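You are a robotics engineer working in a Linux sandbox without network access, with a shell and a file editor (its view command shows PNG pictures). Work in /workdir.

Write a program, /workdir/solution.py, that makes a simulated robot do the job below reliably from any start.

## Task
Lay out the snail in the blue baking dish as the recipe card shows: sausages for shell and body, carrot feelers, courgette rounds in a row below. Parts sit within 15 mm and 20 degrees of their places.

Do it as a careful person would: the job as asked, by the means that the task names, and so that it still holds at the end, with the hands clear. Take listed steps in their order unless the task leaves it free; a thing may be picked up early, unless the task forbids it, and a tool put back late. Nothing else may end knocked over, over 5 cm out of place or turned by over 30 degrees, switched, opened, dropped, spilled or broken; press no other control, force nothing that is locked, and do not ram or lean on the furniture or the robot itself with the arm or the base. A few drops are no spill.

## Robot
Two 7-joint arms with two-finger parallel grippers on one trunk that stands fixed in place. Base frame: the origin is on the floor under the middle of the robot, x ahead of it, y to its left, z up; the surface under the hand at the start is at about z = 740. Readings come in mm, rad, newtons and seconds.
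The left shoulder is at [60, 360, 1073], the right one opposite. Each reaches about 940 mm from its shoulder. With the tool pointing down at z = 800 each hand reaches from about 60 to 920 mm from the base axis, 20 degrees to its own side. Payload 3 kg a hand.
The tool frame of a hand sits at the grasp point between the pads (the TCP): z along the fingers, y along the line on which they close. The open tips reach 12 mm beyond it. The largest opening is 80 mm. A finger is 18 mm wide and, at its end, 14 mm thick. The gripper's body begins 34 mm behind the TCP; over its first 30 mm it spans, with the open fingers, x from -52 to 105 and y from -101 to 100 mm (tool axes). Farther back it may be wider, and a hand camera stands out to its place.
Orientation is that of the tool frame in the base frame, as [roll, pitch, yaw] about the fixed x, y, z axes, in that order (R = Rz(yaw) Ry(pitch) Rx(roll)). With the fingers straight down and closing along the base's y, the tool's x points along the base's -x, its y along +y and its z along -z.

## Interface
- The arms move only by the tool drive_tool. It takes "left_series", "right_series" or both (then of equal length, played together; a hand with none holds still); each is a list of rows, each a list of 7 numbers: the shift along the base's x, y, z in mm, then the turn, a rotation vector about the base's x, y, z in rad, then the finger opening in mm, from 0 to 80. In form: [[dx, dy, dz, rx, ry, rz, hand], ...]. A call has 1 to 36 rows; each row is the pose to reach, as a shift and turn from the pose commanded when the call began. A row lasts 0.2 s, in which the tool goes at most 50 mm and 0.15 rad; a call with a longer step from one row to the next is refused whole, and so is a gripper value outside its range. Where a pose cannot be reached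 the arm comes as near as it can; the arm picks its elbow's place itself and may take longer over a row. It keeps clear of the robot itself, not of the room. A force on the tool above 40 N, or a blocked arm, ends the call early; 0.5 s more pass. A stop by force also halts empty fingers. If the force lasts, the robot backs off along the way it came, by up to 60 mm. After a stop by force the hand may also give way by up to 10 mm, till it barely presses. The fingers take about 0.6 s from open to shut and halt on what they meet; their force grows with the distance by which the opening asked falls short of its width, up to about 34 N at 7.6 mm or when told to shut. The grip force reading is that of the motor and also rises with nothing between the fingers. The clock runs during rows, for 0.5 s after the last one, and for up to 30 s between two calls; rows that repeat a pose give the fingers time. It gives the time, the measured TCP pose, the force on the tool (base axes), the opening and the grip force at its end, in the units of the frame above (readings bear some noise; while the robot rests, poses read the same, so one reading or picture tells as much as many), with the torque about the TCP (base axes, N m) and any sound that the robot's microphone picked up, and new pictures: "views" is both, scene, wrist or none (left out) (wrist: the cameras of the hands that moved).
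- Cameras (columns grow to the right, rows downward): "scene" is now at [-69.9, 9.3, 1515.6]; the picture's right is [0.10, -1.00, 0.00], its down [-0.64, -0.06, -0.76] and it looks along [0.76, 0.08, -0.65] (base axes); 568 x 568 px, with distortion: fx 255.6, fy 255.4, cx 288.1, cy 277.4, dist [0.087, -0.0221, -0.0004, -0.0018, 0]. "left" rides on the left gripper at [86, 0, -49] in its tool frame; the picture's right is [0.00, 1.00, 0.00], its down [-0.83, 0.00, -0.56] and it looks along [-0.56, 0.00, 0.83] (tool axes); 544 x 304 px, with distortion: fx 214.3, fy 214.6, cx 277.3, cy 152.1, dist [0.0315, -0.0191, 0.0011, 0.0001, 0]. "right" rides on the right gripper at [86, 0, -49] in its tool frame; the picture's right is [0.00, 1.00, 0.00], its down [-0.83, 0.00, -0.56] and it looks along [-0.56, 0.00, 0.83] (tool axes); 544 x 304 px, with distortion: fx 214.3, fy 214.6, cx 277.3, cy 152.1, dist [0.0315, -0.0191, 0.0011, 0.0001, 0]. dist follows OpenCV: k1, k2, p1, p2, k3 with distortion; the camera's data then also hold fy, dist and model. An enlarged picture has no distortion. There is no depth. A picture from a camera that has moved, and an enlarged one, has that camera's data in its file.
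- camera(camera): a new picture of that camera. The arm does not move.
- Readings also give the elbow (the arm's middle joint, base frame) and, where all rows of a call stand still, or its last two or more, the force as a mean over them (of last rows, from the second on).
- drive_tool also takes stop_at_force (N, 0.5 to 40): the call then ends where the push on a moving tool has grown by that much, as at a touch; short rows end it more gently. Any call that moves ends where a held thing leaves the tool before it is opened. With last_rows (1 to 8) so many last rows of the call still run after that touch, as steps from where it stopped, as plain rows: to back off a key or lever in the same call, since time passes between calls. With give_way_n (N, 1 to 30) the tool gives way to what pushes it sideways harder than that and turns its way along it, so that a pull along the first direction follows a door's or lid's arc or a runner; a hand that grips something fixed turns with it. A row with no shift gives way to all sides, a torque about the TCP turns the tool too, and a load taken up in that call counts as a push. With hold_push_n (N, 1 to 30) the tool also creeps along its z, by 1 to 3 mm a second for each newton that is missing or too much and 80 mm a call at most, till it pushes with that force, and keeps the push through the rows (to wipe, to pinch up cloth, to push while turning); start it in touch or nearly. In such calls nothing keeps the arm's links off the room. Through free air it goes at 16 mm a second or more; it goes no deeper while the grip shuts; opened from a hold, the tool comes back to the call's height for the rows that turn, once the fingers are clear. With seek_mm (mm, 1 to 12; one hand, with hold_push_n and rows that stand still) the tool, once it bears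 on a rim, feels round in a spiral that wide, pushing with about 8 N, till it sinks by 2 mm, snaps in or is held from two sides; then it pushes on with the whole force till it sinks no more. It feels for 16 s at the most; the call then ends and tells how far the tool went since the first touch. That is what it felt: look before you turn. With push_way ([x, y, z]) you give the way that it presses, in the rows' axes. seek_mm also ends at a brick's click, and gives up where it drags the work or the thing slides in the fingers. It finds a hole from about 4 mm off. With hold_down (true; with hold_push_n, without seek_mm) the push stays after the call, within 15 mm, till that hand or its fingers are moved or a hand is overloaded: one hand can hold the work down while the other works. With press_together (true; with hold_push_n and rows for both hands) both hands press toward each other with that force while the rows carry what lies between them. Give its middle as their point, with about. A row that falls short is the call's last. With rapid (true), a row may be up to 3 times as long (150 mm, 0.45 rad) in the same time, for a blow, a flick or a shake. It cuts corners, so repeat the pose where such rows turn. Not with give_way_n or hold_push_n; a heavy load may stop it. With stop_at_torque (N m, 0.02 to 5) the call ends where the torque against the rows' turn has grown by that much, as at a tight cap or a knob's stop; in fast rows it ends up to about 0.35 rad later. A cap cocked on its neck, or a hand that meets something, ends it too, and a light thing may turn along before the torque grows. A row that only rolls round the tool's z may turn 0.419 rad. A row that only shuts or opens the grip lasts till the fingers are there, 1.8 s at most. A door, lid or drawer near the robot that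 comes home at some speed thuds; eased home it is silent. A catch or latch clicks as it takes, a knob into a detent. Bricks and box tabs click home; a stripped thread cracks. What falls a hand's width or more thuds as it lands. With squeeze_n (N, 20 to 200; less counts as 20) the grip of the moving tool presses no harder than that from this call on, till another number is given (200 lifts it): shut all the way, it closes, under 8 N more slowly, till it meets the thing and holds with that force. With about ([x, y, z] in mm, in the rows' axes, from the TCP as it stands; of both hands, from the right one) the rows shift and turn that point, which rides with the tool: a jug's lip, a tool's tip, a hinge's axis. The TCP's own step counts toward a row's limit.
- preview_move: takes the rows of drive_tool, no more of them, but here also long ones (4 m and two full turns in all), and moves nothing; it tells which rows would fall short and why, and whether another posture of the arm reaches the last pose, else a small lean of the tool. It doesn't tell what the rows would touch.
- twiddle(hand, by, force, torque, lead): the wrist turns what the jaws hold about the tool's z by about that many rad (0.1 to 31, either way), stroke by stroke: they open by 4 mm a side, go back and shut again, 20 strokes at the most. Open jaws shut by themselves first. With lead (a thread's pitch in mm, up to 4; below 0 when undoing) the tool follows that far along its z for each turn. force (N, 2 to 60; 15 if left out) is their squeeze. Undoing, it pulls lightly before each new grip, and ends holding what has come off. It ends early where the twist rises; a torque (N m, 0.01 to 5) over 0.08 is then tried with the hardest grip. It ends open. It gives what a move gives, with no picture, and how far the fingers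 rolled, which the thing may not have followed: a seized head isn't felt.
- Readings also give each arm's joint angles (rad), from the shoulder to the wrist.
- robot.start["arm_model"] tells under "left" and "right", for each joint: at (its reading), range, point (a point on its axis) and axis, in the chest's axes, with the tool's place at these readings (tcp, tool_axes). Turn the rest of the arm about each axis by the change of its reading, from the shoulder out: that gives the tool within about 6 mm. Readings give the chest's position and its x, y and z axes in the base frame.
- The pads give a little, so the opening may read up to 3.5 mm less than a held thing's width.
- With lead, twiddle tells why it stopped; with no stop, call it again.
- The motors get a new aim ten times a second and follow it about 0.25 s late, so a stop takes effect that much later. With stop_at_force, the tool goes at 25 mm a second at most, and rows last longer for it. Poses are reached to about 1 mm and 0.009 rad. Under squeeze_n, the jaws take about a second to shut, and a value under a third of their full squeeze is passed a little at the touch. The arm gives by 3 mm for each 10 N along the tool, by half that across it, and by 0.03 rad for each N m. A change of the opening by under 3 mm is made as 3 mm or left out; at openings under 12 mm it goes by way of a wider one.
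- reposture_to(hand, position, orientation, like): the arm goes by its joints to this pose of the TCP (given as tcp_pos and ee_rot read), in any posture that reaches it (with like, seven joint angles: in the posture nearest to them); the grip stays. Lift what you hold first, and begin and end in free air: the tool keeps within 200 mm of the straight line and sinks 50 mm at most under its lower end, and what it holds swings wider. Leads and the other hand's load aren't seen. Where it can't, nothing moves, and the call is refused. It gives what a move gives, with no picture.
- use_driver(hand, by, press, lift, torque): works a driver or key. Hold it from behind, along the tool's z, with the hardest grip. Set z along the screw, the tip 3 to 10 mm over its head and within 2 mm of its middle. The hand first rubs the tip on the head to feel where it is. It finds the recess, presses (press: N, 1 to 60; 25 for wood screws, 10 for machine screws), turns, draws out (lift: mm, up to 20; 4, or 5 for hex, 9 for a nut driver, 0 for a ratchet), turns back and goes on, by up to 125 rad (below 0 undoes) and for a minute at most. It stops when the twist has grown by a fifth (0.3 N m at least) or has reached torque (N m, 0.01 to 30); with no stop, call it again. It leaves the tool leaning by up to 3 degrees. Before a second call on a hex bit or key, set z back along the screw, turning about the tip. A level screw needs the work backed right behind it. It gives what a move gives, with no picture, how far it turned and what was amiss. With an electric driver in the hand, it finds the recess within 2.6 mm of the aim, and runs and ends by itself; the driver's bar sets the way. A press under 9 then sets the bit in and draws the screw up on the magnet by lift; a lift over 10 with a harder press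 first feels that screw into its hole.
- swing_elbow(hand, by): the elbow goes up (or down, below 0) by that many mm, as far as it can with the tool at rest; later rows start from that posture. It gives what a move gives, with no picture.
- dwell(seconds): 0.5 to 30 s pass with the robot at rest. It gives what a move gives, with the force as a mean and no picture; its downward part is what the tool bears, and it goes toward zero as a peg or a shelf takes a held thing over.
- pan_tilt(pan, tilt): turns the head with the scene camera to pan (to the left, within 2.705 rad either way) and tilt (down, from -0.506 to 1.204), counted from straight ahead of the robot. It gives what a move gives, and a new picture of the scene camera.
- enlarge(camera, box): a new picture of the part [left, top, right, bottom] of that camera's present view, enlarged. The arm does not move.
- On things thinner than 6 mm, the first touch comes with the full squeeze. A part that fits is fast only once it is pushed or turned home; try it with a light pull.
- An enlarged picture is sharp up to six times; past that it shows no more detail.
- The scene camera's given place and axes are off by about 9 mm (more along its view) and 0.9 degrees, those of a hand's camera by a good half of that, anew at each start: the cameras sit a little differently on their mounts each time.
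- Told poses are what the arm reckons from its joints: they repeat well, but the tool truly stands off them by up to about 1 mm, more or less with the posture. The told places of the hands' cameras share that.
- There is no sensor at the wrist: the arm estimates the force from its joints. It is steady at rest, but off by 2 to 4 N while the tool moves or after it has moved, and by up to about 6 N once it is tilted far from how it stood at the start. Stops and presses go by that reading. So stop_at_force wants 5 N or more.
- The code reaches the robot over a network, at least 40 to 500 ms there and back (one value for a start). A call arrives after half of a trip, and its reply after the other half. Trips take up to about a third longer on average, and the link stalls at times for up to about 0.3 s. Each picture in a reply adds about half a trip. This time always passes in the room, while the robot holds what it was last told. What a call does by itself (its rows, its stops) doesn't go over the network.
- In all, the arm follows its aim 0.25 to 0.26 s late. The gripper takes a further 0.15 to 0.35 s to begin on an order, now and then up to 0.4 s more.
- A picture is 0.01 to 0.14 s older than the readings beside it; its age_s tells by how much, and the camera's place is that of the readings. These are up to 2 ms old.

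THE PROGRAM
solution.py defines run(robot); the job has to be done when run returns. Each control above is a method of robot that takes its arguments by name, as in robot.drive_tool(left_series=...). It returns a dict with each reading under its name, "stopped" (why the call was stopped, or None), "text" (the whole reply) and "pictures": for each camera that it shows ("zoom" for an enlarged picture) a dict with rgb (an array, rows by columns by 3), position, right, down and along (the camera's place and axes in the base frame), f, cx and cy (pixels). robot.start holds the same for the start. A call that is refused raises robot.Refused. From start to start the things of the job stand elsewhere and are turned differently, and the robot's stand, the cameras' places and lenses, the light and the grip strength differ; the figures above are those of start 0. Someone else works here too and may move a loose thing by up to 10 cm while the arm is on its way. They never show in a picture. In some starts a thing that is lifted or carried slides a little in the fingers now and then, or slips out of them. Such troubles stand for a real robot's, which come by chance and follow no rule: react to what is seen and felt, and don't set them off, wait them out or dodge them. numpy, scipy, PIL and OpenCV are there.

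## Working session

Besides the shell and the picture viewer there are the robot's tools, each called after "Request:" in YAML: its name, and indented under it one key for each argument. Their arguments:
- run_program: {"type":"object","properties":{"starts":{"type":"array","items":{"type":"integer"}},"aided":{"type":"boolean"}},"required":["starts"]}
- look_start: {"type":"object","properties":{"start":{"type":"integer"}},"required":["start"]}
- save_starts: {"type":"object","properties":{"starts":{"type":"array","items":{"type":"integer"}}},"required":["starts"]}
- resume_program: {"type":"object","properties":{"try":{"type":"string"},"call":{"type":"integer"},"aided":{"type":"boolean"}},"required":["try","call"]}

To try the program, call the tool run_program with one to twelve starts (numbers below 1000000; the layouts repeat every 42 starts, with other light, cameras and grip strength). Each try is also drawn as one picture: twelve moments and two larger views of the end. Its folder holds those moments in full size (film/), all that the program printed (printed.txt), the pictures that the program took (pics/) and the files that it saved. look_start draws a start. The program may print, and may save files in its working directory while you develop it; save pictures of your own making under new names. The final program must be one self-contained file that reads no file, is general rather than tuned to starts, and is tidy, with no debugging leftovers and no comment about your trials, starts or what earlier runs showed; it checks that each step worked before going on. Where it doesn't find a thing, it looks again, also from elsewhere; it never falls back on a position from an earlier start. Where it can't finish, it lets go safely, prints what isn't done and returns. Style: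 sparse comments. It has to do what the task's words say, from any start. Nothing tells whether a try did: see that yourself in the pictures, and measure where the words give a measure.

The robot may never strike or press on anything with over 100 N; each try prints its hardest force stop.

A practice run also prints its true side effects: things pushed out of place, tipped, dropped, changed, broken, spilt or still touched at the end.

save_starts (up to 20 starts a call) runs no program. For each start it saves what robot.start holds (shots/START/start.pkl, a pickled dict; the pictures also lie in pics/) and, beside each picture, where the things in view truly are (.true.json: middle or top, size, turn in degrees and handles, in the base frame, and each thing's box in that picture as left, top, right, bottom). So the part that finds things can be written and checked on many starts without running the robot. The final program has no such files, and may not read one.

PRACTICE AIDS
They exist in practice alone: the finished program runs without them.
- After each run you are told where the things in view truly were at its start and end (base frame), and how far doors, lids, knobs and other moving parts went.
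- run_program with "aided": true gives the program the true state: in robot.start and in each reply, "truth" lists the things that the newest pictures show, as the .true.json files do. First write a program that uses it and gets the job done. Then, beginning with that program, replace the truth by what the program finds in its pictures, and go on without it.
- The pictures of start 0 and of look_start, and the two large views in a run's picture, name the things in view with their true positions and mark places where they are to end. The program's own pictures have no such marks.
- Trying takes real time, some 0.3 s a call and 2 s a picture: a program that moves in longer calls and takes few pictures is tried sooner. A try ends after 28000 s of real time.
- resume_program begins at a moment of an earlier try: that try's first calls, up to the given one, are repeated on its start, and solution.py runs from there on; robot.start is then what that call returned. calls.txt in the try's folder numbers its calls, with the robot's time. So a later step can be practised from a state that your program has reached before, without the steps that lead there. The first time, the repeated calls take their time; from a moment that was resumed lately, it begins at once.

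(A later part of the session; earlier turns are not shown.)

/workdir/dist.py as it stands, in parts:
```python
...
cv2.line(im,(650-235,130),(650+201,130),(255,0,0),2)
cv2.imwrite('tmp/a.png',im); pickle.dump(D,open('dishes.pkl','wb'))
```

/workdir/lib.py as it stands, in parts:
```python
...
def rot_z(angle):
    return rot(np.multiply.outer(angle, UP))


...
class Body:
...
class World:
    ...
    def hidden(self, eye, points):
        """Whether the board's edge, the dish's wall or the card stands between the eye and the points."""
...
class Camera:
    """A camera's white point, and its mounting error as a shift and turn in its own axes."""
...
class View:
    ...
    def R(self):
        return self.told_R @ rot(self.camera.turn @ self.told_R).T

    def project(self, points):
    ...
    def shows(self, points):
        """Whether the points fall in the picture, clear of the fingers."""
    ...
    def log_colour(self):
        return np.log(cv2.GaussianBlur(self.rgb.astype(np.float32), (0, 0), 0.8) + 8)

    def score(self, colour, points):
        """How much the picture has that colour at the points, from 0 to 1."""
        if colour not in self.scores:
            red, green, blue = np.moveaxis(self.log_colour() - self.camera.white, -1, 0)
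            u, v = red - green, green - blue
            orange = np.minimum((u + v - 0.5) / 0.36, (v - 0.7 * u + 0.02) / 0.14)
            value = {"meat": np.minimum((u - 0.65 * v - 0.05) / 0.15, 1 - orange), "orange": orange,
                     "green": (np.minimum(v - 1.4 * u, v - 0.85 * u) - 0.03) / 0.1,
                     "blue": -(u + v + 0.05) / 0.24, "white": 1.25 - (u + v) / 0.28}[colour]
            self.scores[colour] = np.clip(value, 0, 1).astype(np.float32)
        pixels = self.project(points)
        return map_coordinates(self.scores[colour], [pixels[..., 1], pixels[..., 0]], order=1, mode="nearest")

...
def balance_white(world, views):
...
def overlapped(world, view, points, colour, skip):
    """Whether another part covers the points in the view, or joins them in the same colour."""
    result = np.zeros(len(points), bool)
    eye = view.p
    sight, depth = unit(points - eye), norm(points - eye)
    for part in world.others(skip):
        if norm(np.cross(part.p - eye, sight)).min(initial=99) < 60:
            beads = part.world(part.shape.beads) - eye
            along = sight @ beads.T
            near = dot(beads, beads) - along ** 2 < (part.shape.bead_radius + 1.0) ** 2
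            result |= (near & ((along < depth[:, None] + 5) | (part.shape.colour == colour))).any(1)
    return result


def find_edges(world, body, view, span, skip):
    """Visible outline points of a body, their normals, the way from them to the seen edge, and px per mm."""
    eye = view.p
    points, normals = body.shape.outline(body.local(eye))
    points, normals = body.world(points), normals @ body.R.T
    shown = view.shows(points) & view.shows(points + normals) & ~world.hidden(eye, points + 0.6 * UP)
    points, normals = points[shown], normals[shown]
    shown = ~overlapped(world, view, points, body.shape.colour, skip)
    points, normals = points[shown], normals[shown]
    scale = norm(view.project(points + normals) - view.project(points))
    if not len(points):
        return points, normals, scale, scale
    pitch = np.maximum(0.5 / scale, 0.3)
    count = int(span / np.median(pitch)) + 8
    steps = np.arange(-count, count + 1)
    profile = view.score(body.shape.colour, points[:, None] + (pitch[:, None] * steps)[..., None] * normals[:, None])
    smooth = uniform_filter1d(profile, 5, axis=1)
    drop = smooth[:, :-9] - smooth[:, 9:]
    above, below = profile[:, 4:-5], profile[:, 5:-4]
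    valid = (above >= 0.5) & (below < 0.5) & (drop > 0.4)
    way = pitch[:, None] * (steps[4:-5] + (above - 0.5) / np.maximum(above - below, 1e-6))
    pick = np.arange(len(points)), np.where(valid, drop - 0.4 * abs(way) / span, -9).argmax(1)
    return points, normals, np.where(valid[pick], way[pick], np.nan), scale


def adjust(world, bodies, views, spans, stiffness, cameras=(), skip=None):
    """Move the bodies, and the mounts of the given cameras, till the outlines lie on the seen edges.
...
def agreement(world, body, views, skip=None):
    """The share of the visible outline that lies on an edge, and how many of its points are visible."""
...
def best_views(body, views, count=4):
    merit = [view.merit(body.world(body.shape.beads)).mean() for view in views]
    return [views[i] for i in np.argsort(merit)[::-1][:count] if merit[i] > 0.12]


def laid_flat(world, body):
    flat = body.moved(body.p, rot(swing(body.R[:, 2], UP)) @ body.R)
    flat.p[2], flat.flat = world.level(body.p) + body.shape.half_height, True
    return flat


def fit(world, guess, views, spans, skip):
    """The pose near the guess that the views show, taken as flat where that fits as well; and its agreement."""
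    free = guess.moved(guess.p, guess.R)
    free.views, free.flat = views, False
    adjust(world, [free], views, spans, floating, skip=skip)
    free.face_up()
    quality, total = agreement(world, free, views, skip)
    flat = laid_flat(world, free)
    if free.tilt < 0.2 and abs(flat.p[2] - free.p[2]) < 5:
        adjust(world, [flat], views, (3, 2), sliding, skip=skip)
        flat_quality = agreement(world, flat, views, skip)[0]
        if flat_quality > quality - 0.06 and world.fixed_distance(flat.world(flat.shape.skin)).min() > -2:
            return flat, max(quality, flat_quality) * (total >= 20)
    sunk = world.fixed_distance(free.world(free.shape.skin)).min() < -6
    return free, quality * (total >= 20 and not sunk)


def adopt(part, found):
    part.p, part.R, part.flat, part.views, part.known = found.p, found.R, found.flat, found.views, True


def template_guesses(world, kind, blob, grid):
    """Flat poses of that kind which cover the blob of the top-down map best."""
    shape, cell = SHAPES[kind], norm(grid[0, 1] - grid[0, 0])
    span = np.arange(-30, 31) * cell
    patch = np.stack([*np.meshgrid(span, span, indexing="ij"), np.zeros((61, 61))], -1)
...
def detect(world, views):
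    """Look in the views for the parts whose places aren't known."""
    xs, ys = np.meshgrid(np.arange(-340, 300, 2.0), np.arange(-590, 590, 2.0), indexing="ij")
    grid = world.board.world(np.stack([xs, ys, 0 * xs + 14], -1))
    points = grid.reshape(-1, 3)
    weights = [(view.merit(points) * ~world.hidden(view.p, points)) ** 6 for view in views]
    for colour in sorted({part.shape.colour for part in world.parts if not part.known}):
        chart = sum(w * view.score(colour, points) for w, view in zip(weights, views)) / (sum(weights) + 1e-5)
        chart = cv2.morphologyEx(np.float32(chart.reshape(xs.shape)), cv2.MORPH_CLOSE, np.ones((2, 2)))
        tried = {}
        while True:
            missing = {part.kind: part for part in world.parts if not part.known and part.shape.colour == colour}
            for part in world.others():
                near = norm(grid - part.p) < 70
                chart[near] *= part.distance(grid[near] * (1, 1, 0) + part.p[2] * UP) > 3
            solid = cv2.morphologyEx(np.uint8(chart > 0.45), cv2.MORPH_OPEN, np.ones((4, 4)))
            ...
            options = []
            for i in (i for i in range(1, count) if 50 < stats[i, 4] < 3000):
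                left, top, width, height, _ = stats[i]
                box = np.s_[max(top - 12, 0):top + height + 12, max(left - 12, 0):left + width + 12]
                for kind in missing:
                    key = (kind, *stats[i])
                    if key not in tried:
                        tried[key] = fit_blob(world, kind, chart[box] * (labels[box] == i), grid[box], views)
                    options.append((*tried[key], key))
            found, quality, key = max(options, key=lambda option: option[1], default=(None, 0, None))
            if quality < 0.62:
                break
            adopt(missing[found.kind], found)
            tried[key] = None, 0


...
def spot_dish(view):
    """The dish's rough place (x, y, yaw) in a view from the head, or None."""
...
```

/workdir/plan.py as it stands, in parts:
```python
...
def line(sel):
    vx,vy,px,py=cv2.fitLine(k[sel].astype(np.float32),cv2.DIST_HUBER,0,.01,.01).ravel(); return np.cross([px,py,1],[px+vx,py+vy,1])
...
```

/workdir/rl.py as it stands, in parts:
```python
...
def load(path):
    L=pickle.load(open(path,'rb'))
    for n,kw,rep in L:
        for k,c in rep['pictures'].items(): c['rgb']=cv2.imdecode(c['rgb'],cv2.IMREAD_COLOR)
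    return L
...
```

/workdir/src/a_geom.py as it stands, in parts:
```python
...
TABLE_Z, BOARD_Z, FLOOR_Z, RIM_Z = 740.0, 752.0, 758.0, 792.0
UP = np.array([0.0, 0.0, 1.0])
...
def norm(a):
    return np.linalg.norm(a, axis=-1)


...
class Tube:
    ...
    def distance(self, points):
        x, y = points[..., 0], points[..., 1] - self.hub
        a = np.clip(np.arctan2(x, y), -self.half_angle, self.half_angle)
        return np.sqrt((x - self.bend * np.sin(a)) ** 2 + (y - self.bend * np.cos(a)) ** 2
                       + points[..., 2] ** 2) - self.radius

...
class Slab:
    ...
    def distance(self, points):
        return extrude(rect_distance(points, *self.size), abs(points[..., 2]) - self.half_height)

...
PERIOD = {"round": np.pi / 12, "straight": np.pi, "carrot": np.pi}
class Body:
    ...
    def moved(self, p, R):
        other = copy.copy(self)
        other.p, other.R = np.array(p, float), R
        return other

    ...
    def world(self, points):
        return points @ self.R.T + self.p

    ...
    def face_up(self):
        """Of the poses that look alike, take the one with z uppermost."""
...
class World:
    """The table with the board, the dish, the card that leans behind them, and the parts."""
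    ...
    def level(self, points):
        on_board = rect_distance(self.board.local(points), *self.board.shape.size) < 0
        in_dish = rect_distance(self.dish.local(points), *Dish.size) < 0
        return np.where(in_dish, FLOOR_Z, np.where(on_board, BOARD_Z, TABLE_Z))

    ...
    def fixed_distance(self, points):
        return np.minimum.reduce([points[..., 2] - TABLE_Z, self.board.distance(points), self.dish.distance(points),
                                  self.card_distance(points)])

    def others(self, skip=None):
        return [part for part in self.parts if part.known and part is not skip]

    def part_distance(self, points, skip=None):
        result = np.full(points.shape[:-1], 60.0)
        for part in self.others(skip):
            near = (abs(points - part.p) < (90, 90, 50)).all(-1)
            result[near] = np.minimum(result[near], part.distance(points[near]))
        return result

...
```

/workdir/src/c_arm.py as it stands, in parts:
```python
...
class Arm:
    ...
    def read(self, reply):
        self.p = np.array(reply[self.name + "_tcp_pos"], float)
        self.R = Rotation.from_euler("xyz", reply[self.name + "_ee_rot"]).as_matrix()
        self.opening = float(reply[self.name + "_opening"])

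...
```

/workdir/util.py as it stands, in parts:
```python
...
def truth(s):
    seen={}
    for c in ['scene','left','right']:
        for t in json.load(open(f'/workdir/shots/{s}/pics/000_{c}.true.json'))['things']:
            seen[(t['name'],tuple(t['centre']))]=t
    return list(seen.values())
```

Request:
run_program:
  starts: [7,12,13,1]

```text
start 7: the program ran to its end; ended at 71 s after 21 calls; force stops 0; side effects: none; picture: runs/011_start7/film.png
truly, at the start (base frame, mm): tight curled sausage middle [530.0, 510.0, 752.0], turned 69.0 degrees; horseshoe sausage middle [775.0, 444.0, 761.0], turned -160.0 degrees; short curved sausage middle [651.0, 516.0, 761.0], turned 136.0 degrees; short curved sausage middle [730.0, 561.0, 761.0], turned -102.0 degrees; long curved sausage middle [908.0, 494.0, 749.0], turned -88.0 degrees; long curved sausage middle [515.0, 404.0, 749.0], turned -111.0 degrees; straight sausage middle [577.0, -204.0, 761.0], turned -109.0 degrees; straight sausage middle [863.0, -251.0, 761.0], turned 1.0 degrees; carrot stick middle [850.0, -72.0, 758.0], turned -90.0 degrees; carrot stick middle [897.0, -92.0, 756.0], turned 164.0 degrees; courgette round middle [785.0, -75.0, 759.0], turned -90.0 degrees; courgette round middle [791.0, -173.0, 759.0], turned 62.0 degrees; courgette round middle [705.0, -141.0, 759.0], turned 81.0 degrees; courgette round middle [781.0, -268.0, 755.0], turned -105.0 degrees; courgette round middle [543.0, 108.0, 756.0], turned -88.0 degrees; courgette round middle [514.0, -24.0, 747.0], turned 2.0 degrees
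truly, at the end (base frame, mm): tight curled sausage middle [530.0, 510.0, 752.0], turned 69.0 degrees; horseshoe sausage middle [775.0, 444.0, 761.0], turned -160.0 degrees; short curved sausage middle [651.0, 516.0, 761.0], turned 136.0 degrees; short curved sausage middle [730.0, 561.0, 761.0], turned -102.0 degrees; long curved sausage middle [908.0, 494.0, 749.0], turned -88.0 degrees; long curved sausage middle [515.0, 404.0, 749.0], turned -111.0 degrees; straight sausage middle [577.0, -204.0, 761.0], turned -109.0 degrees; straight sausage middle [863.0, -251.0, 761.0], turned 1.0 degrees; carrot stick middle [850.0, -72.0, 758.0], turned -90.0 degrees; carrot stick middle [897.0, -92.0, 756.0], turned 164.0 degrees; courgette round middle [785.0, -75.0, 759.0], turned -90.0 degrees; courgette round middle [791.0, -173.0, 759.0], turned 62.0 degrees; courgette round middle [705.0, -141.0, 759.0], turned 81.0 degrees; courgette round middle [781.0, -268.0, 755.0], turned -105.0 degrees; courgette round middle [543.0, 108.0, 756.0], turned -88.0 degrees; courgette round middle [514.0, -24.0, 747.0], turned 2.0 degrees

start 12: the program ran to its end; ended at 78 s after 21 calls; force stops 0; side effects: none; picture: runs/011_start12/film.png
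truly, at the start (base frame, mm): tight curled sausage middle [542.0, 243.0, 761.0], turned -120.0 degrees; horseshoe sausage middle [771.0, 219.0, 761.0], turned 2.0 degrees; short curved sausage middle [617.0, 305.0, 761.0], turned -171.0 degrees; short curved sausage middle [784.0, 304.0, 761.0], turned 52.0 degrees; long curved sausage middle [857.0, 270.0, 749.0], turned 89.0 degrees; long curved sausage middle [549.0, 365.0, 761.0], turned -12.0 degrees; straight sausage middle [559.0, -409.0, 761.0], turned -156.0 degrees; straight sausage middle [846.0, -339.0, 760.0], turned 179.0 degrees; carrot stick middle [761.0, -385.0, 758.0], turned -81.0 degrees; carrot stick middle [694.0, -476.0, 746.0], turned 1.0 degrees; courgette round middle [763.0, -267.0, 759.0], turned 24.0 degrees; courgette round middle [687.0, -348.0, 759.0], turned 81.0 degrees; courgette round middle [851.0, -282.0, 754.0], turned -50.0 degrees; courgette round middle [834.0, -421.0, 759.0], turned -68.0 degrees; courgette round middle [629.0, -324.0, 759.0], turned 178.0 degrees; courgette round middle [472.0, -210.0, 747.0], turned 175.0 degrees
truly, at the end (base frame, mm): tight curled sausage middle [542.0, 243.0, 761.0], turned -120.0 degrees; horseshoe sausage middle [771.0, 219.0, 761.0], turned 2.0 degrees; short curved sausage middle [617.0, 305.0, 761.0], turned -171.0 degrees; short curved sausage middle [784.0, 304.0, 761.0], turned 52.0 degrees; long curved sausage middle [857.0, 270.0, 749.0], turned 89.0 degrees; long curved sausage middle [549.0, 365.0, 761.0], turned -12.0 degrees; straight sausage middle [559.0, -409.0, 761.0], turned -156.0 degrees; straight sausage middle [846.0, -339.0, 760.0], turned 179.0 degrees; carrot stick middle [761.0, -385.0, 758.0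], turned -81.0 degrees; carrot stick middle [694.0, -476.0, 746.0], turned 1.0 degrees; courgette round middle [763.0, -267.0, 759.0], turned 24.0 degrees; courgette round middle [687.0, -348.0, 759.0], turned 81.0 degrees; courgette round middle [851.0, -282.0, 754.0], turned -50.0 degrees; courgette round middle [834.0, -421.0, 759.0], turned -68.0 degrees; courgette round middle [629.0, -324.0, 759.0], turned 178.0 degrees; courgette round middle [472.0, -210.0, 747.0], turned 175.0 degrees

start 13: the program ran to its end; ended at 74 s after 21 calls; force stops 0; side effects: none; picture: runs/011_start13/film.png
truly, at the start (base frame, mm): tight curled sausage middle [501.0, 437.0, 761.0], turned 19.0 degrees; horseshoe sausage middle [800.0, 426.0, 761.0], turned -97.0 degrees; short curved sausage middle [486.0, 330.0, 749.0], turned 90.0 degrees; short curved sausage middle [723.0, 566.0, 761.0], turned -9.0 degrees; long curved sausage middle [817.0, 539.0, 761.0], turned -86.0 degrees; long curved sausage middle [482.0, 528.0, 749.0], turned -80.0 degrees; straight sausage middle [540.0, -204.0, 761.0], turned 179.0 degrees; straight sausage middle [863.0, -166.0, 749.0], turned -83.0 degrees; carrot stick middle [689.0, -217.0, 758.0], turned -121.0 degrees; carrot stick middle [747.0, -176.0, 758.0], turned 90.0 degrees; courgette round middle [783.0, -96.0, 759.0], turned -107.0 degrees; courgette round middle [680.0, -146.0, 759.0], turned -102.0 degrees; courgette round middle [760.0, -267.0, 756.0], turned 158.0 degrees; courgette round middle [664.0, -75.0, 759.0], turned -9.0 degrees; courgette round middle [494.0, -45.0, 756.0], turned -96.0 degrees; courgette round middle [605.0, -147.0, 759.0], turned 160.0 degrees
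truly, at the end (base frame, mm): tight curled sausage middle [501.0, 437.0, 761.0], turned 19.0 degrees; horseshoe sausage middle [800.0, 426.0, 761.0], turned -97.0 degrees; short curved sausage middle [486.0, 330.0, 749.0], turned 90.0 degrees; short curved sausage middle [723.0, 566.0, 761.0], turned -9.0 degrees; long curved sausage middle [817.0, 539.0, 761.0], turned -86.0 degrees; long curved sausage middle [482.0, 528.0, 749.0], turned -80.0 degrees; straight sausage middle [540.0, -204.0, 761.0], turned 179.0 degrees; straight sausage middle [863.0, -166.0, 749.0], turned -83.0 degrees; carrot stick middle [689.0, -217.0, 758.0], turned -121.0 degrees; carrot stick middle [747.0, -176.0, 758.0], turned 90.0 degrees; courgette round middle [783.0, -96.0, 759.0], turned -107.0 degrees; courgette round middle [680.0, -146.0, 759.0], turned -102.0 degrees; courgette round middle [760.0, -267.0, 756.0], turned 158.0 degrees; courgette round middle [664.0, -75.0, 759.0], turned -9.0 degrees; courgette round middle [494.0, -45.0, 756.0], turned -96.0 degrees; courgette round middle [605.0, -147.0, 759.0], turned 160.0 degrees

start 1: the program ran to its end; ended at 72 s after 21 calls; force stops 0; side effects: none; picture: runs/011_start1/film.png
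truly, at the start (base frame, mm): tight curled sausage middle [532.0, 265.0, 752.0], turned 86.0 degrees; horseshoe sausage middle [877.0, 540.0, 761.0], turned -136.0 degrees; short curved sausage middle [545.0, 379.0, 760.0], turned 24.0 degrees; short curved sausage middle [715.0, 433.0, 761.0], turned 86.0 degrees; long curved sausage middle [736.0, 556.0, 759.0], turned 101.0 degrees; long curved sausage middle [591.0, 503.0, 761.0], turned 69.0 degrees; straight sausage middle [514.0, -194.0, 749.0], turned -72.0 degrees; straight sausage middle [790.0, -272.0, 761.0], turned 0.0 degrees; carrot stick middle [901.0, -190.0, 755.0], turned 31.0 degrees; carrot stick middle [703.0, -322.0, 746.0], turned -170.0 degrees; courgette round middle [784.0, -107.0, 759.0], turned -13.0 degrees; courgette round middle [879.0, -268.0, 759.0], turned 147.0 degrees; courgette round middle [720.0, -125.0, 759.0], turned 10.0 degrees; courgette round middle [772.0, -205.0, 759.0], turned 0.0 degrees; courgette round middle [516.0, -89.0, 747.0], turned -38.0 degrees; courgette round middle [657.0, -216.0, 759.0], turned 160.0 degrees
truly, at the end (base frame, mm): tight curled sausage middle [532.0, 265.0, 752.0], turned 86.0 degrees; horseshoe sausage middle [877.0, 540.0, 761.0], turned -136.0 degrees; short curved sausage middle [545.0, 379.0, 760.0], turned 24.0 degrees; short curved sausage middle [715.0, 433.0, 761.0], turned 86.0 degrees; long curved sausage middle [736.0, 556.0, 759.0], turned 101.0 degrees; long curved sausage middle [591.0, 503.0, 761.0], turned 69.0 degrees; straight sausage middle [514.0, -194.0, 749.0], turned -72.0 degrees; straight sausage middle [790.0, -272.0, 761.0], turned 0.0 degrees; carrot stick middle [901.0, -190.0, 755.0], turned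 31.0 degrees; carrot stick middle [703.0, -322.0, 746.0], turned -170.0 degrees; courgette round middle [784.0, -107.0, 759.0], turned -13.0 degrees; courgette round middle [879.0, -268.0, 759.0], turned 147.0 degrees; courgette round middle [720.0, -125.0, 759.0], turned 10.0 degrees; courgette round middle [772.0, -205.0, 759.0], turned 0.0 degrees; courgette round middle [516.0, -89.0, 747.0], turned -38.0 degrees; courgette round middle [657.0, -216.0, 759.0], turned 160.0 degrees
```

```bash
cd /workdir && cat > m3.py <<'E'
import sys,numpy as np,cv2,rl
L=[(i,c['rgb'].copy()) for i,(n,kw,st) in enumerate(rl.load(sys.argv[1])) for k,c in st['pictures'].items() if k!='scene' and i>0]
a=int(sys.argv[2]) if len(sys.argv)>2 else 0; b=int(sys.argv[3]) if len(sys.argv)>3 else 9999
L=[cv2.putText(im,str(i),(4,16),0,0.6,(255,255,0),2) for i,im in L if a<=i<=b][:15]
while len(L)%3: L.append(L[0]*0)
cv2.imwrite('tmp/b.png',np.vstack([np.hstack(L[i:i+3]) for i in range(0,len(L),3)])[...,::-1])
E
python m3.py runs/011_start13/log.pkl
```

```text
(no output)
```

View /workdir/tmp/b.png

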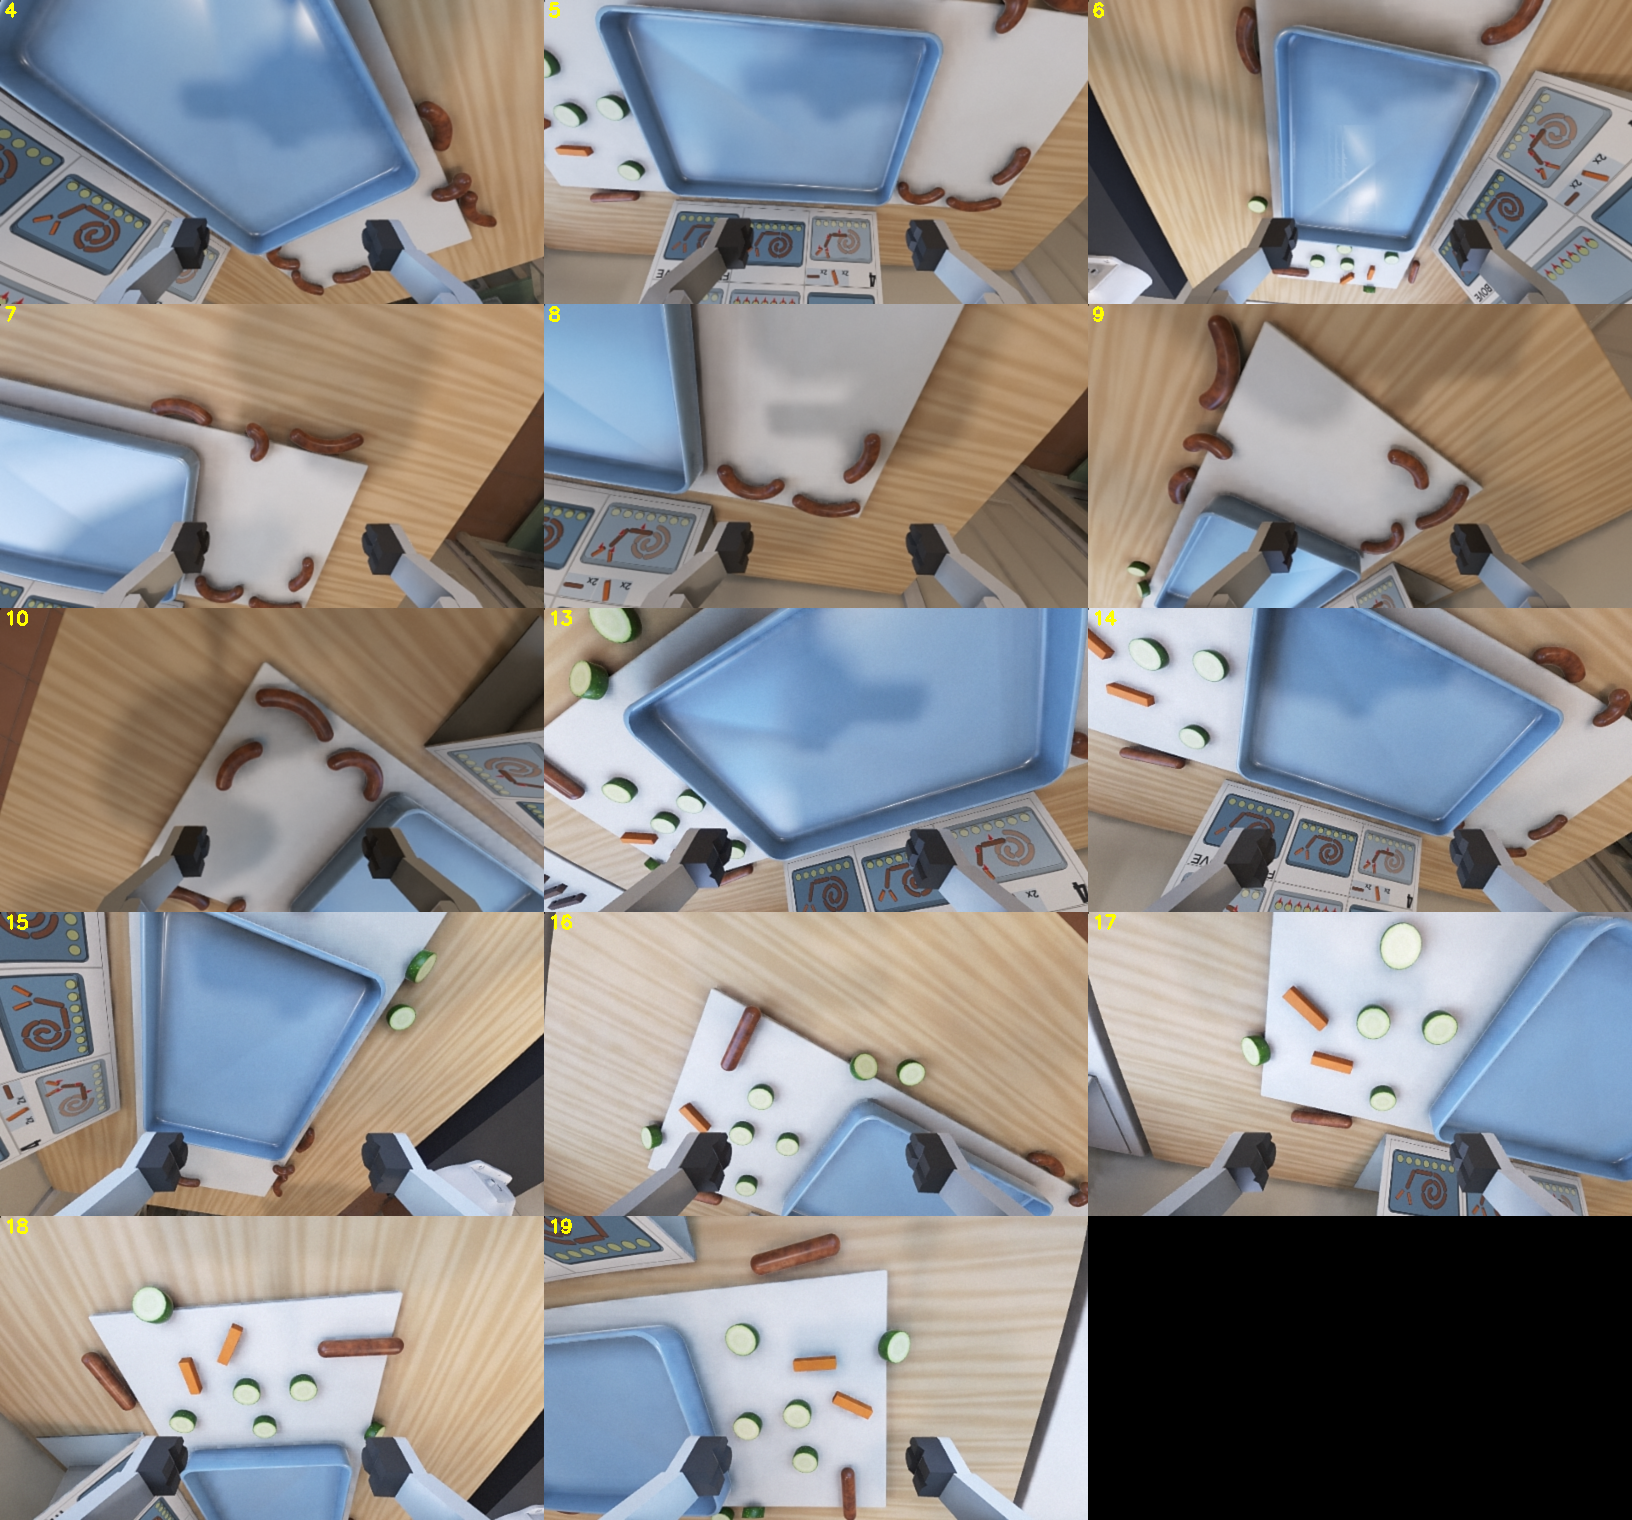

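```bash
cd /workdir && cat > t_perc.py <<'E'
import sys,pickle,time,util,rl,glob
from lib import *
np.set_printoptions(suppress=True,linewidth=200,precision=1)
def loadrun(path):
    cams={'left':Camera(),'right':Camera(),'scene':Camera()}; out=[]
    for i,(n,kw,st) in enumerate(rl.load(path)):
        for k,c in st['pictures'].items():
            if i==0: continue
            tool=None if k=='scene' else (np.array(st[k+'_tcp_pos']),Rotation.from_euler('xyz',st[k+'_ee_rot']).as_matrix(),st[k+'_opening'])
            v=View(c,cams[k],tool); v.i=i; v.name=k; out.append(v)
    return cams,out
def calib(path):
    cams,vs=loadrun(path)
    w=World(*spot_dish([v for v in vs if v.name=='scene'][0]))
    hv=[v for v in vs if v.name!='scene'][:14]
    calibrate(w,hv)
    return w,cams,hv
def perceive(path):
    w,cams,hv=calib(path)
    detect(w,hv)
    refine(w,hv)
    return w,cams,hv
def kindof(t): return {'courgette':'round'}.get(t['name'].split()[0],t['name'].split()[0])
def compare(w,T):
    E=[];msg=[]
    for t in T:
        kind=kindof(t)
        c=[p for p in w.parts if p.kind==kind and p.known]
        if not c: msg.append(f'MISSING {kind} {t["centre"]}'); continue
        p=min(c,key=lambda p:norm(p.p-t['centre'])); d=p.p-t['centre']
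        per=PERIOD.get(kind,2*np.pi); dy=0 if kind=='round' else np.degrees((p.yaw-np.radians(t['yaw'])+np.pi/2)%np.pi-np.pi/2)
        tt=t['tilt']; tt=0 if tt in (90,180) or (kind=='straight' and tt>30) else tt
        dt=np.degrees(p.tilt)-tt
        if norm(d)<8: E.append([*d,dy,dt])
        if norm(d)>2.2 or abs(dy)>4 or abs(dt)>6: msg.append(f"{kind} {t['centre']} d{d} dyaw{dy:.0f} tilt {np.degrees(p.tilt):.0f}/{t['tilt']} q{agreement(w,p,p.views)[0]:.2f}")
    return np.array(E),msg
def find(s): return [p for p in sorted(glob.glob(f'runs/*_start{s}/log.pkl')) if 11<=int(p[5:8])<=13][-1]
if __name__=='__main__':
    for s in map(int,sys.argv[1:]):
        t0=time.time(); w,cams,hv=perceive(find(s))
        E,msg=compare(w,util.truth(s%42))
        print(s,w.dish.p[:2],f'{np.degrees(w.dish.yaw):.2f}',w.board.p[:2]-w.dish.p[:2],'n',sum(p.known for p in w.parts),'mean',E.mean(0),'sd',E.std(0),'minq',round(min(agreement(w,p,p.views)[0] for p in w.others()),2),f'{time.time()-t0:.0f}s')
        for m in msg: print('    ',m)
        for p in w.parts: p.views=[]
        pickle.dump(w,open(f'tmp/w{s}.pkl','wb'))
E
cat >> src/b_vision.py <<'E'


def calibrate(world, views):
    """Fit the dish, the board and the cameras' mounts to the views."""
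    cameras = list(dict.fromkeys(view.camera for view in views))
    balance_white(world, views)
    adjust(world, [world.dish], views, (30, 20, 12), sliding)
    adjust(world, [world.dish], views, (20, 12, 8, 5, 3, 2), sliding, cameras)
    world.board = world.board.moved(world.dish.p * (1, 1, 0) + (BOARD_Z - 6) * UP, world.dish.R)
    for view in views:
        view.mask = None
    balance_white(world, views)
    adjust(world, [world.board], views, (20, 10, 5, 3), sliding)


def refine(world, views):
    """Fit the mounts once more, to the parts that lie flat as well."""
    cameras = list(dict.fromkeys(view.camera for view in views))
    flat = [part for part in world.others() if part.flat]
    adjust(world, [world.dish, world.board] + flat, views, (3, 2, 2), sliding, cameras)
    for part in world.others():
        adopt(part, fit(world, part, part.views, (3, 2), part)[0])
E
cat src/a_geom.py src/b_vision.py src/c_arm.py > lib.py; python t_perc.py 1 7 12 13
```

```text
1 [718.8 120.2] 0.11 [ 0.1 -0.9] n 17 mean [-0.8  0.8  0.4 -0.   0.8] sd [0.6 1.  0.8 0.5 1.7] minq 0.7 13s
     tight [532.0, 265.0, 752.0] d[ 0.4 -0.2  2.2] dyaw-1 tilt 47/45 q0.82
     straight [514.0, -194.0, 749.0] d[-1.8  1.4  0. ] dyaw0 tilt 0/180 q0.92
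     straight [790.0, -272.0, 761.0] d[-1.3  1.8 -0. ] dyaw-0 tilt 0/0 q0.98
     round [879.0, -268.0, 759.0] d[-1.6  1.8  1.8] dyaw0 tilt 4/0 q0.96
7 [719.9 168.1] 0.12 [ 0.3 -1.4] n 16 mean [-0.1 -1.2  0.8 -0.3  2.3] sd [0.8 0.9 0.9 0.5 5.8] minq 0.76 13s
     tight [530.0, 510.0, 752.0] d[ 1.  -2.6  1. ] dyaw-1 tilt 45/45 q0.82
     short [730.0, 561.0, 761.0] d[-0.4 -2.2 -0. ] dyaw-1 tilt 0/0 q0.95
     long [908.0, 494.0, 749.0] d[-2.6 -2.1 -0. ] dyaw-0 tilt 0/0 q0.85
     carrot [850.0, -72.0, 758.0] d[ 47.2 -21.   -0.9] dyaw72 tilt 44/0 q0.81
     carrot [897.0, -92.0, 756.0] d[ 0.2 -1.   1.1] dyaw-2 tilt 44/23 q0.81
     round [791.0, -173.0, 759.0] d[-0.  -0.7  2.1] dyaw0 tilt 7/0 q0.95
     round [705.0, -141.0, 759.0] d[ 0.5 -0.8  1.7] dyaw0 tilt 8/0 q0.96
     round [543.0, 108.0, 756.0] d[-0.3 -2.1  1.9] dyaw0 tilt 31/35 q0.90
     round [514.0, -24.0, 747.0] d[ 0.3 -1.4  2.4] dyaw0 tilt 2/0 q0.77
12 [670.9 -30.1] 0.07 [ 0.4 -1.9] n 16 mean [ 1.  -0.3 -0.  -0.   0. ] sd [0.5 0.4 0.2 0.3 0.1] minq 0.69 12s
     carrot [761.0, -385.0, 758.0] d[-66.  -91.3 -11.5] dyaw82 tilt 0/0 q0.69
     round [851.0, -282.0, 754.0] d[ 2.  -0.7 -0.5] dyaw0 tilt 27/27 q0.93
13 [670.3 168.6] -0.06 [ 0.5 -1.4] n 15 mean [ 0.5 -0.9  0.1 -0.1 -0.3] sd [0.5 0.9 0.2 0.3 0.6] minq 0.71 12s
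     tight [501.0, 437.0, 761.0] d[ 1. -2. -0.] dyaw1 tilt 0/1 q0.87
     long [482.0, 528.0, 749.0] d[ 0.7 -2.4 -0. ] dyaw-1 tilt 0/0 q0.82
     MISSING carrot [689.0, -217.0, 758.0]
     MISSING carrot [747.0, -176.0, 758.0]
```

```bash
cd /workdir && cat > vis.py <<'E'
from lib import *
def crop(w,v,c,bodies,colour=None,S=200,half=45):
    px=v.project(np.array(c,float)); sc=v.f[0]/((np.array(c)-v.p)@v.R[2]); k=S/(2*half*sc)
    M=np.array([[k,0,S/2-k*px[0]],[0,k,S/2-k*px[1]]])
    if colour:
        v.score(colour,np.array([c],float)); im=np.uint8(np.dstack([v.scores[colour]]*3)*255)
    else: im=v.rgb
    im=cv2.warpAffine(im,M,(S,S),flags=cv2.INTER_CUBIC)
    for b in bodies:
        P,N,way,s=find_edges(w,b,v,3,b)
        if len(P):
            for q,x in zip(v.project(P)@M[:,:2].T+M[:,2],way): cv2.circle(im,tuple(int(a) for a in np.round(q)),1,(255,0,0) if np.isnan(x) else (0,255,0) if abs(x)<1.5 else (255,255,0),-1)
    return cv2.putText(im,str(getattr(v,'i','')),(2,12),0,.4,(0,255,255))
def save(rows,name='tmp/a.png'):
    n=max(map(len,rows)); cv2.imwrite(name,np.vstack([np.hstack(r+[r[0]*0]*(n-len(r))) for r in rows])[...,::-1])
E
cat > d1.py <<'E'
from t_perc import *
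from vis import *
rows=[];pl=np.full((700,700,3),255,np.uint8)
for s in (1,7,12,13):
    w,cams,hv=calib(find(s))
    for t in util.truth(s):
        k=kindof(t); b=Body(k,t['centre'],rot_z(np.radians(t['yaw'])))
        if t['tilt']: continue
        if k=='carrot':
            vs=best_views(b,hv); rows.append([crop(w,v,b.p,[]) for v in vs]+[crop(w,v,b.p,[b],'orange') for v in vs])
        if k!='round':
            for v in best_views(b,hv):
                P=b.world(np.array([(x,y,0) for x in range(-20,21,4) for y in (-3,0,3)],float)) if k=='carrot' else b.world(np.vstack([b.shape.beads+d for d in ((0,0,0),(0,5,0),(0,-5,0))]))
                P=P[v.shows(P)&~w.hidden(v.p,P)]; q=np.int32(v.project(P)+.5); L=(v.log_colour()-v.camera.white)[q[:,1],q[:,0]]
                for r,g,bl in L: cv2.circle(pl,(int((r-g)*600),int(650-(g-bl)*600)),1,(0,140,255) if k=='carrot' else (80,0,80),-1)
save(rows[:6])
for a in np.arange(0,1.1,.2): cv2.line(pl,(int(a*600),0),(int(a*600),700),(200,200,200)); cv2.line(pl,(0,int(650-a*600)),(700,int(650-a*600)),(200,200,200))
cv2.imwrite('tmp/b.png',pl)
E
python d1.py
```

```text
(no output)
```

View /workdir/tmp/a.png

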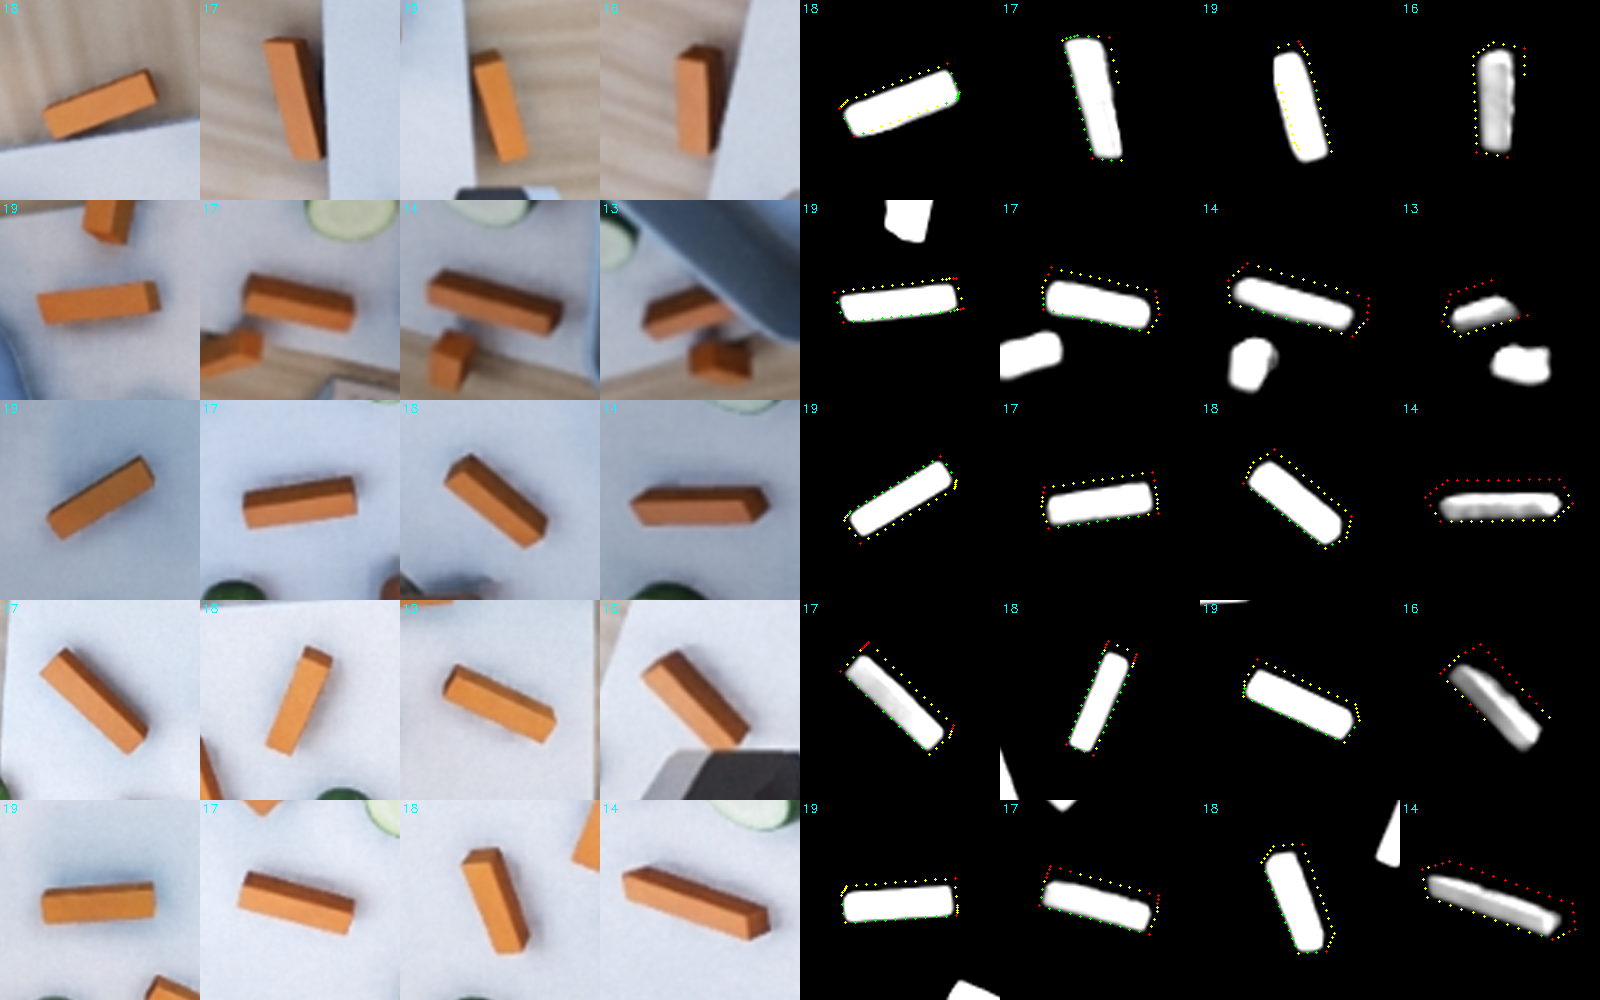

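View /workdir/tmp/b.png

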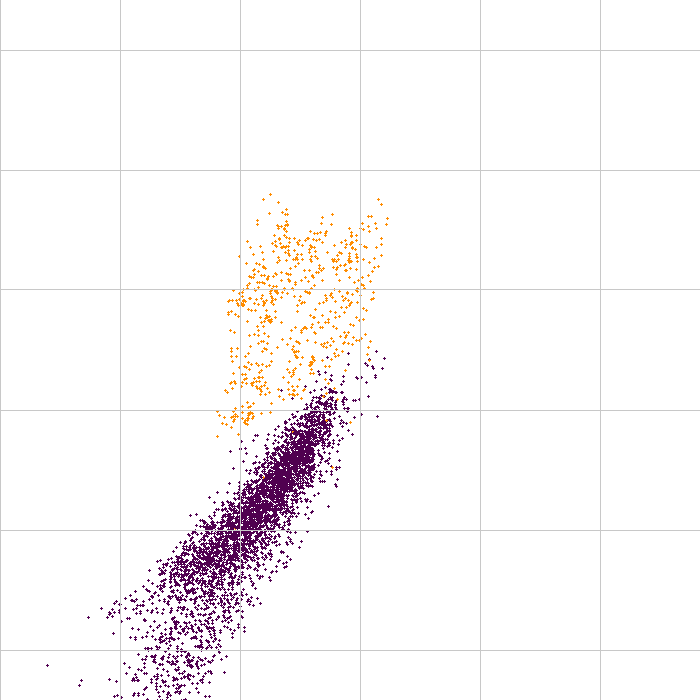

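```bash
cd /workdir && python - <<'E'
s=open('src/b_vision.py').read()
s=s.replace('''            orange = np.minimum((u + v - 0.5) / 0.36, (v - 0.7 * u + 0.02) / 0.14)
            value = {"meat": np.minimum((u - 0.65 * v - 0.05) / 0.15, 1 - orange), "orange": orange,
''','''            orange = np.minimum((u + v - 0.45) / 0.36, (v - 0.7 * u - 0.01) / 0.14)
            value = {"meat": np.minimum((u - 0.65 * v - 0.05) / 0.15, 1 - orange), "orange": orange,
                     "red": (u - 0.14) / 0.24,
''')
s=s.replace('''            result |= (near & ((along < depth[:, None] + 5) | (part.shape.colour == colour))).any(1)''',
'''            alike = (part.shape.colour == "green") == (colour == "green")
            result |= (near & ((along < depth[:, None] + 5) | alike)).any(1)''')
s=s.replace('''    profile = view.score(body.shape.colour, points[:, None] + (pitch[:, None] * steps)[..., None] * normals[:, None])
''','''    colour = "red" if body.kind == "carrot" else body.shape.colour
    profile = view.score(colour, points[:, None] + (pitch[:, None] * steps)[..., None] * normals[:, None])
''')
a=s.index('def fit(world'); b=s.index('def adopt')
s=s[:a]+'''def fit(world, guess, views, spans, skip):
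    """The pose near the guess that the views show, taken as flat where that fits as well; and its agreement."""
    free = guess.moved(guess.p, guess.R)
    free.views, free.flat = views, False
    adjust(world, [free], views, spans, floating, skip=skip)
    free.face_up()
    options = [(free, 0.0)]
    flat = laid_flat(world, free)
    if abs(flat.p[2] - free.p[2]) < 6 and (free.tilt < 0.35 or free.kind == "carrot"):
        adjust(world, [flat], views, (4, 3, 2), sliding, skip=skip)
        skin = flat.world(flat.shape.skin)
        alone = np.ptp(world.level(flat.p + 1.1 * (skin - flat.p))) == 0 and world.part_distance(skin, skip).min() > -2
        if world.fixed_distance(skin).min() > -2.5:
            options.append((flat, 0.2 if alone else 0.06))
    best = guess, 0.0, 0.0
    for body, bonus in options:
        quality, total = agreement(world, body, views, skip)
        skin = body.world(body.shape.skin)
        rests = world.fixed_distance(skin).min() > -6 and world.distance(skin, skip).min() < 6
        if rests and total >= 20 and (body.tilt < 1.2 or body.kind == "round") and quality + bonus > best[2]:
            best = body, quality, quality + bonus
    return best[:2]


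'''+s[b:]
s=s.replace('''    for colour in sorted({part.shape.colour for part in world.parts if not part.known}):
''','''    for colour in ("green", "orange", "meat"):
        if all(part.known for part in world.parts if part.shape.colour == colour):
            continue
''')
s=s.replace('''                    options.append((*tried[key], key))
            found, quality, key = max(options, key=lambda option: option[1], default=(None, 0, None))
            if quality < 0.62:
                break
            adopt(missing[found.kind], found)
            tried[key] = None, 0
''','''                    found, quality = tried[key]
                    if quality > 0.6:
                        inside = labels[box] == i
                        covered = (found.distance(grid[box][inside] * (1, 1, 0) + found.p[2] * UP) < 4).mean()
                        options.append((quality + 0.5 * covered, key))
            if not options:
                break
            key = max(options)[1]
            adopt(missing[key[0]], tried[key][0])
            tried[key] = None, 0
''')
open('src/b_vision.py','w').write(s)
E
cat src/a_geom.py src/b_vision.py src/c_arm.py > lib.py; python t_perc.py 1 7 12 13
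```

```text
1 [718.6 120.1] 0.10 [ 0.2 -1. ] n 17 mean [-0.9  0.8  0.1 -0.1  0. ] sd [0.5 0.9 0.5 0.4 0.5] minq 0.81 13s
     straight [790.0, -272.0, 761.0] d[-1.6  1.7 -0. ] dyaw-0 tilt 0/0 q0.97
7 [719.5 168.2] 0.00 [ 0.6 -1.5] n 17 mean [-0.3 -1.1  0.1 -0.3 -0.3] sd [0.8 0.7 0.3 0.4 1. ] minq 0.67 15s
     short [730.0, 561.0, 761.0] d[-0.4 -2.3 -0. ] dyaw-1 tilt 0/0 q0.97
     long [908.0, 494.0, 749.0] d[-2.5 -2.  -0. ] dyaw-0 tilt 0/0 q0.88
     round [543.0, 108.0, 756.0] d[-0.5 -1.9  1. ] dyaw0 tilt 31/35 q0.90
12 [670.9 -30.1] 0.06 [ 0.4 -1.9] n 17 mean [ 1.  -0.3  0.   0.   0. ] sd [0.5 0.4 0.2 0.3 0.1] minq 0.8 14s
     round [851.0, -282.0, 754.0] d[ 2.  -0.7 -0.5] dyaw0 tilt 27/27 q0.93
13 [670.2 168.6] -0.07 [ 0.5 -1.4] n 17 mean [ 0.3 -0.8  0.1 -0.   4.6] sd [ 0.5  0.8  0.3  0.4 12.9] minq 0.73 15s
     round [680.0, -146.0, 759.0] d[ 0.4 -0.4  0.8] dyaw0 tilt 43/0 q0.93
     round [605.0, -147.0, 759.0] d[ 0.8 -0.1  0.1] dyaw0 tilt 34/0 q0.91
```

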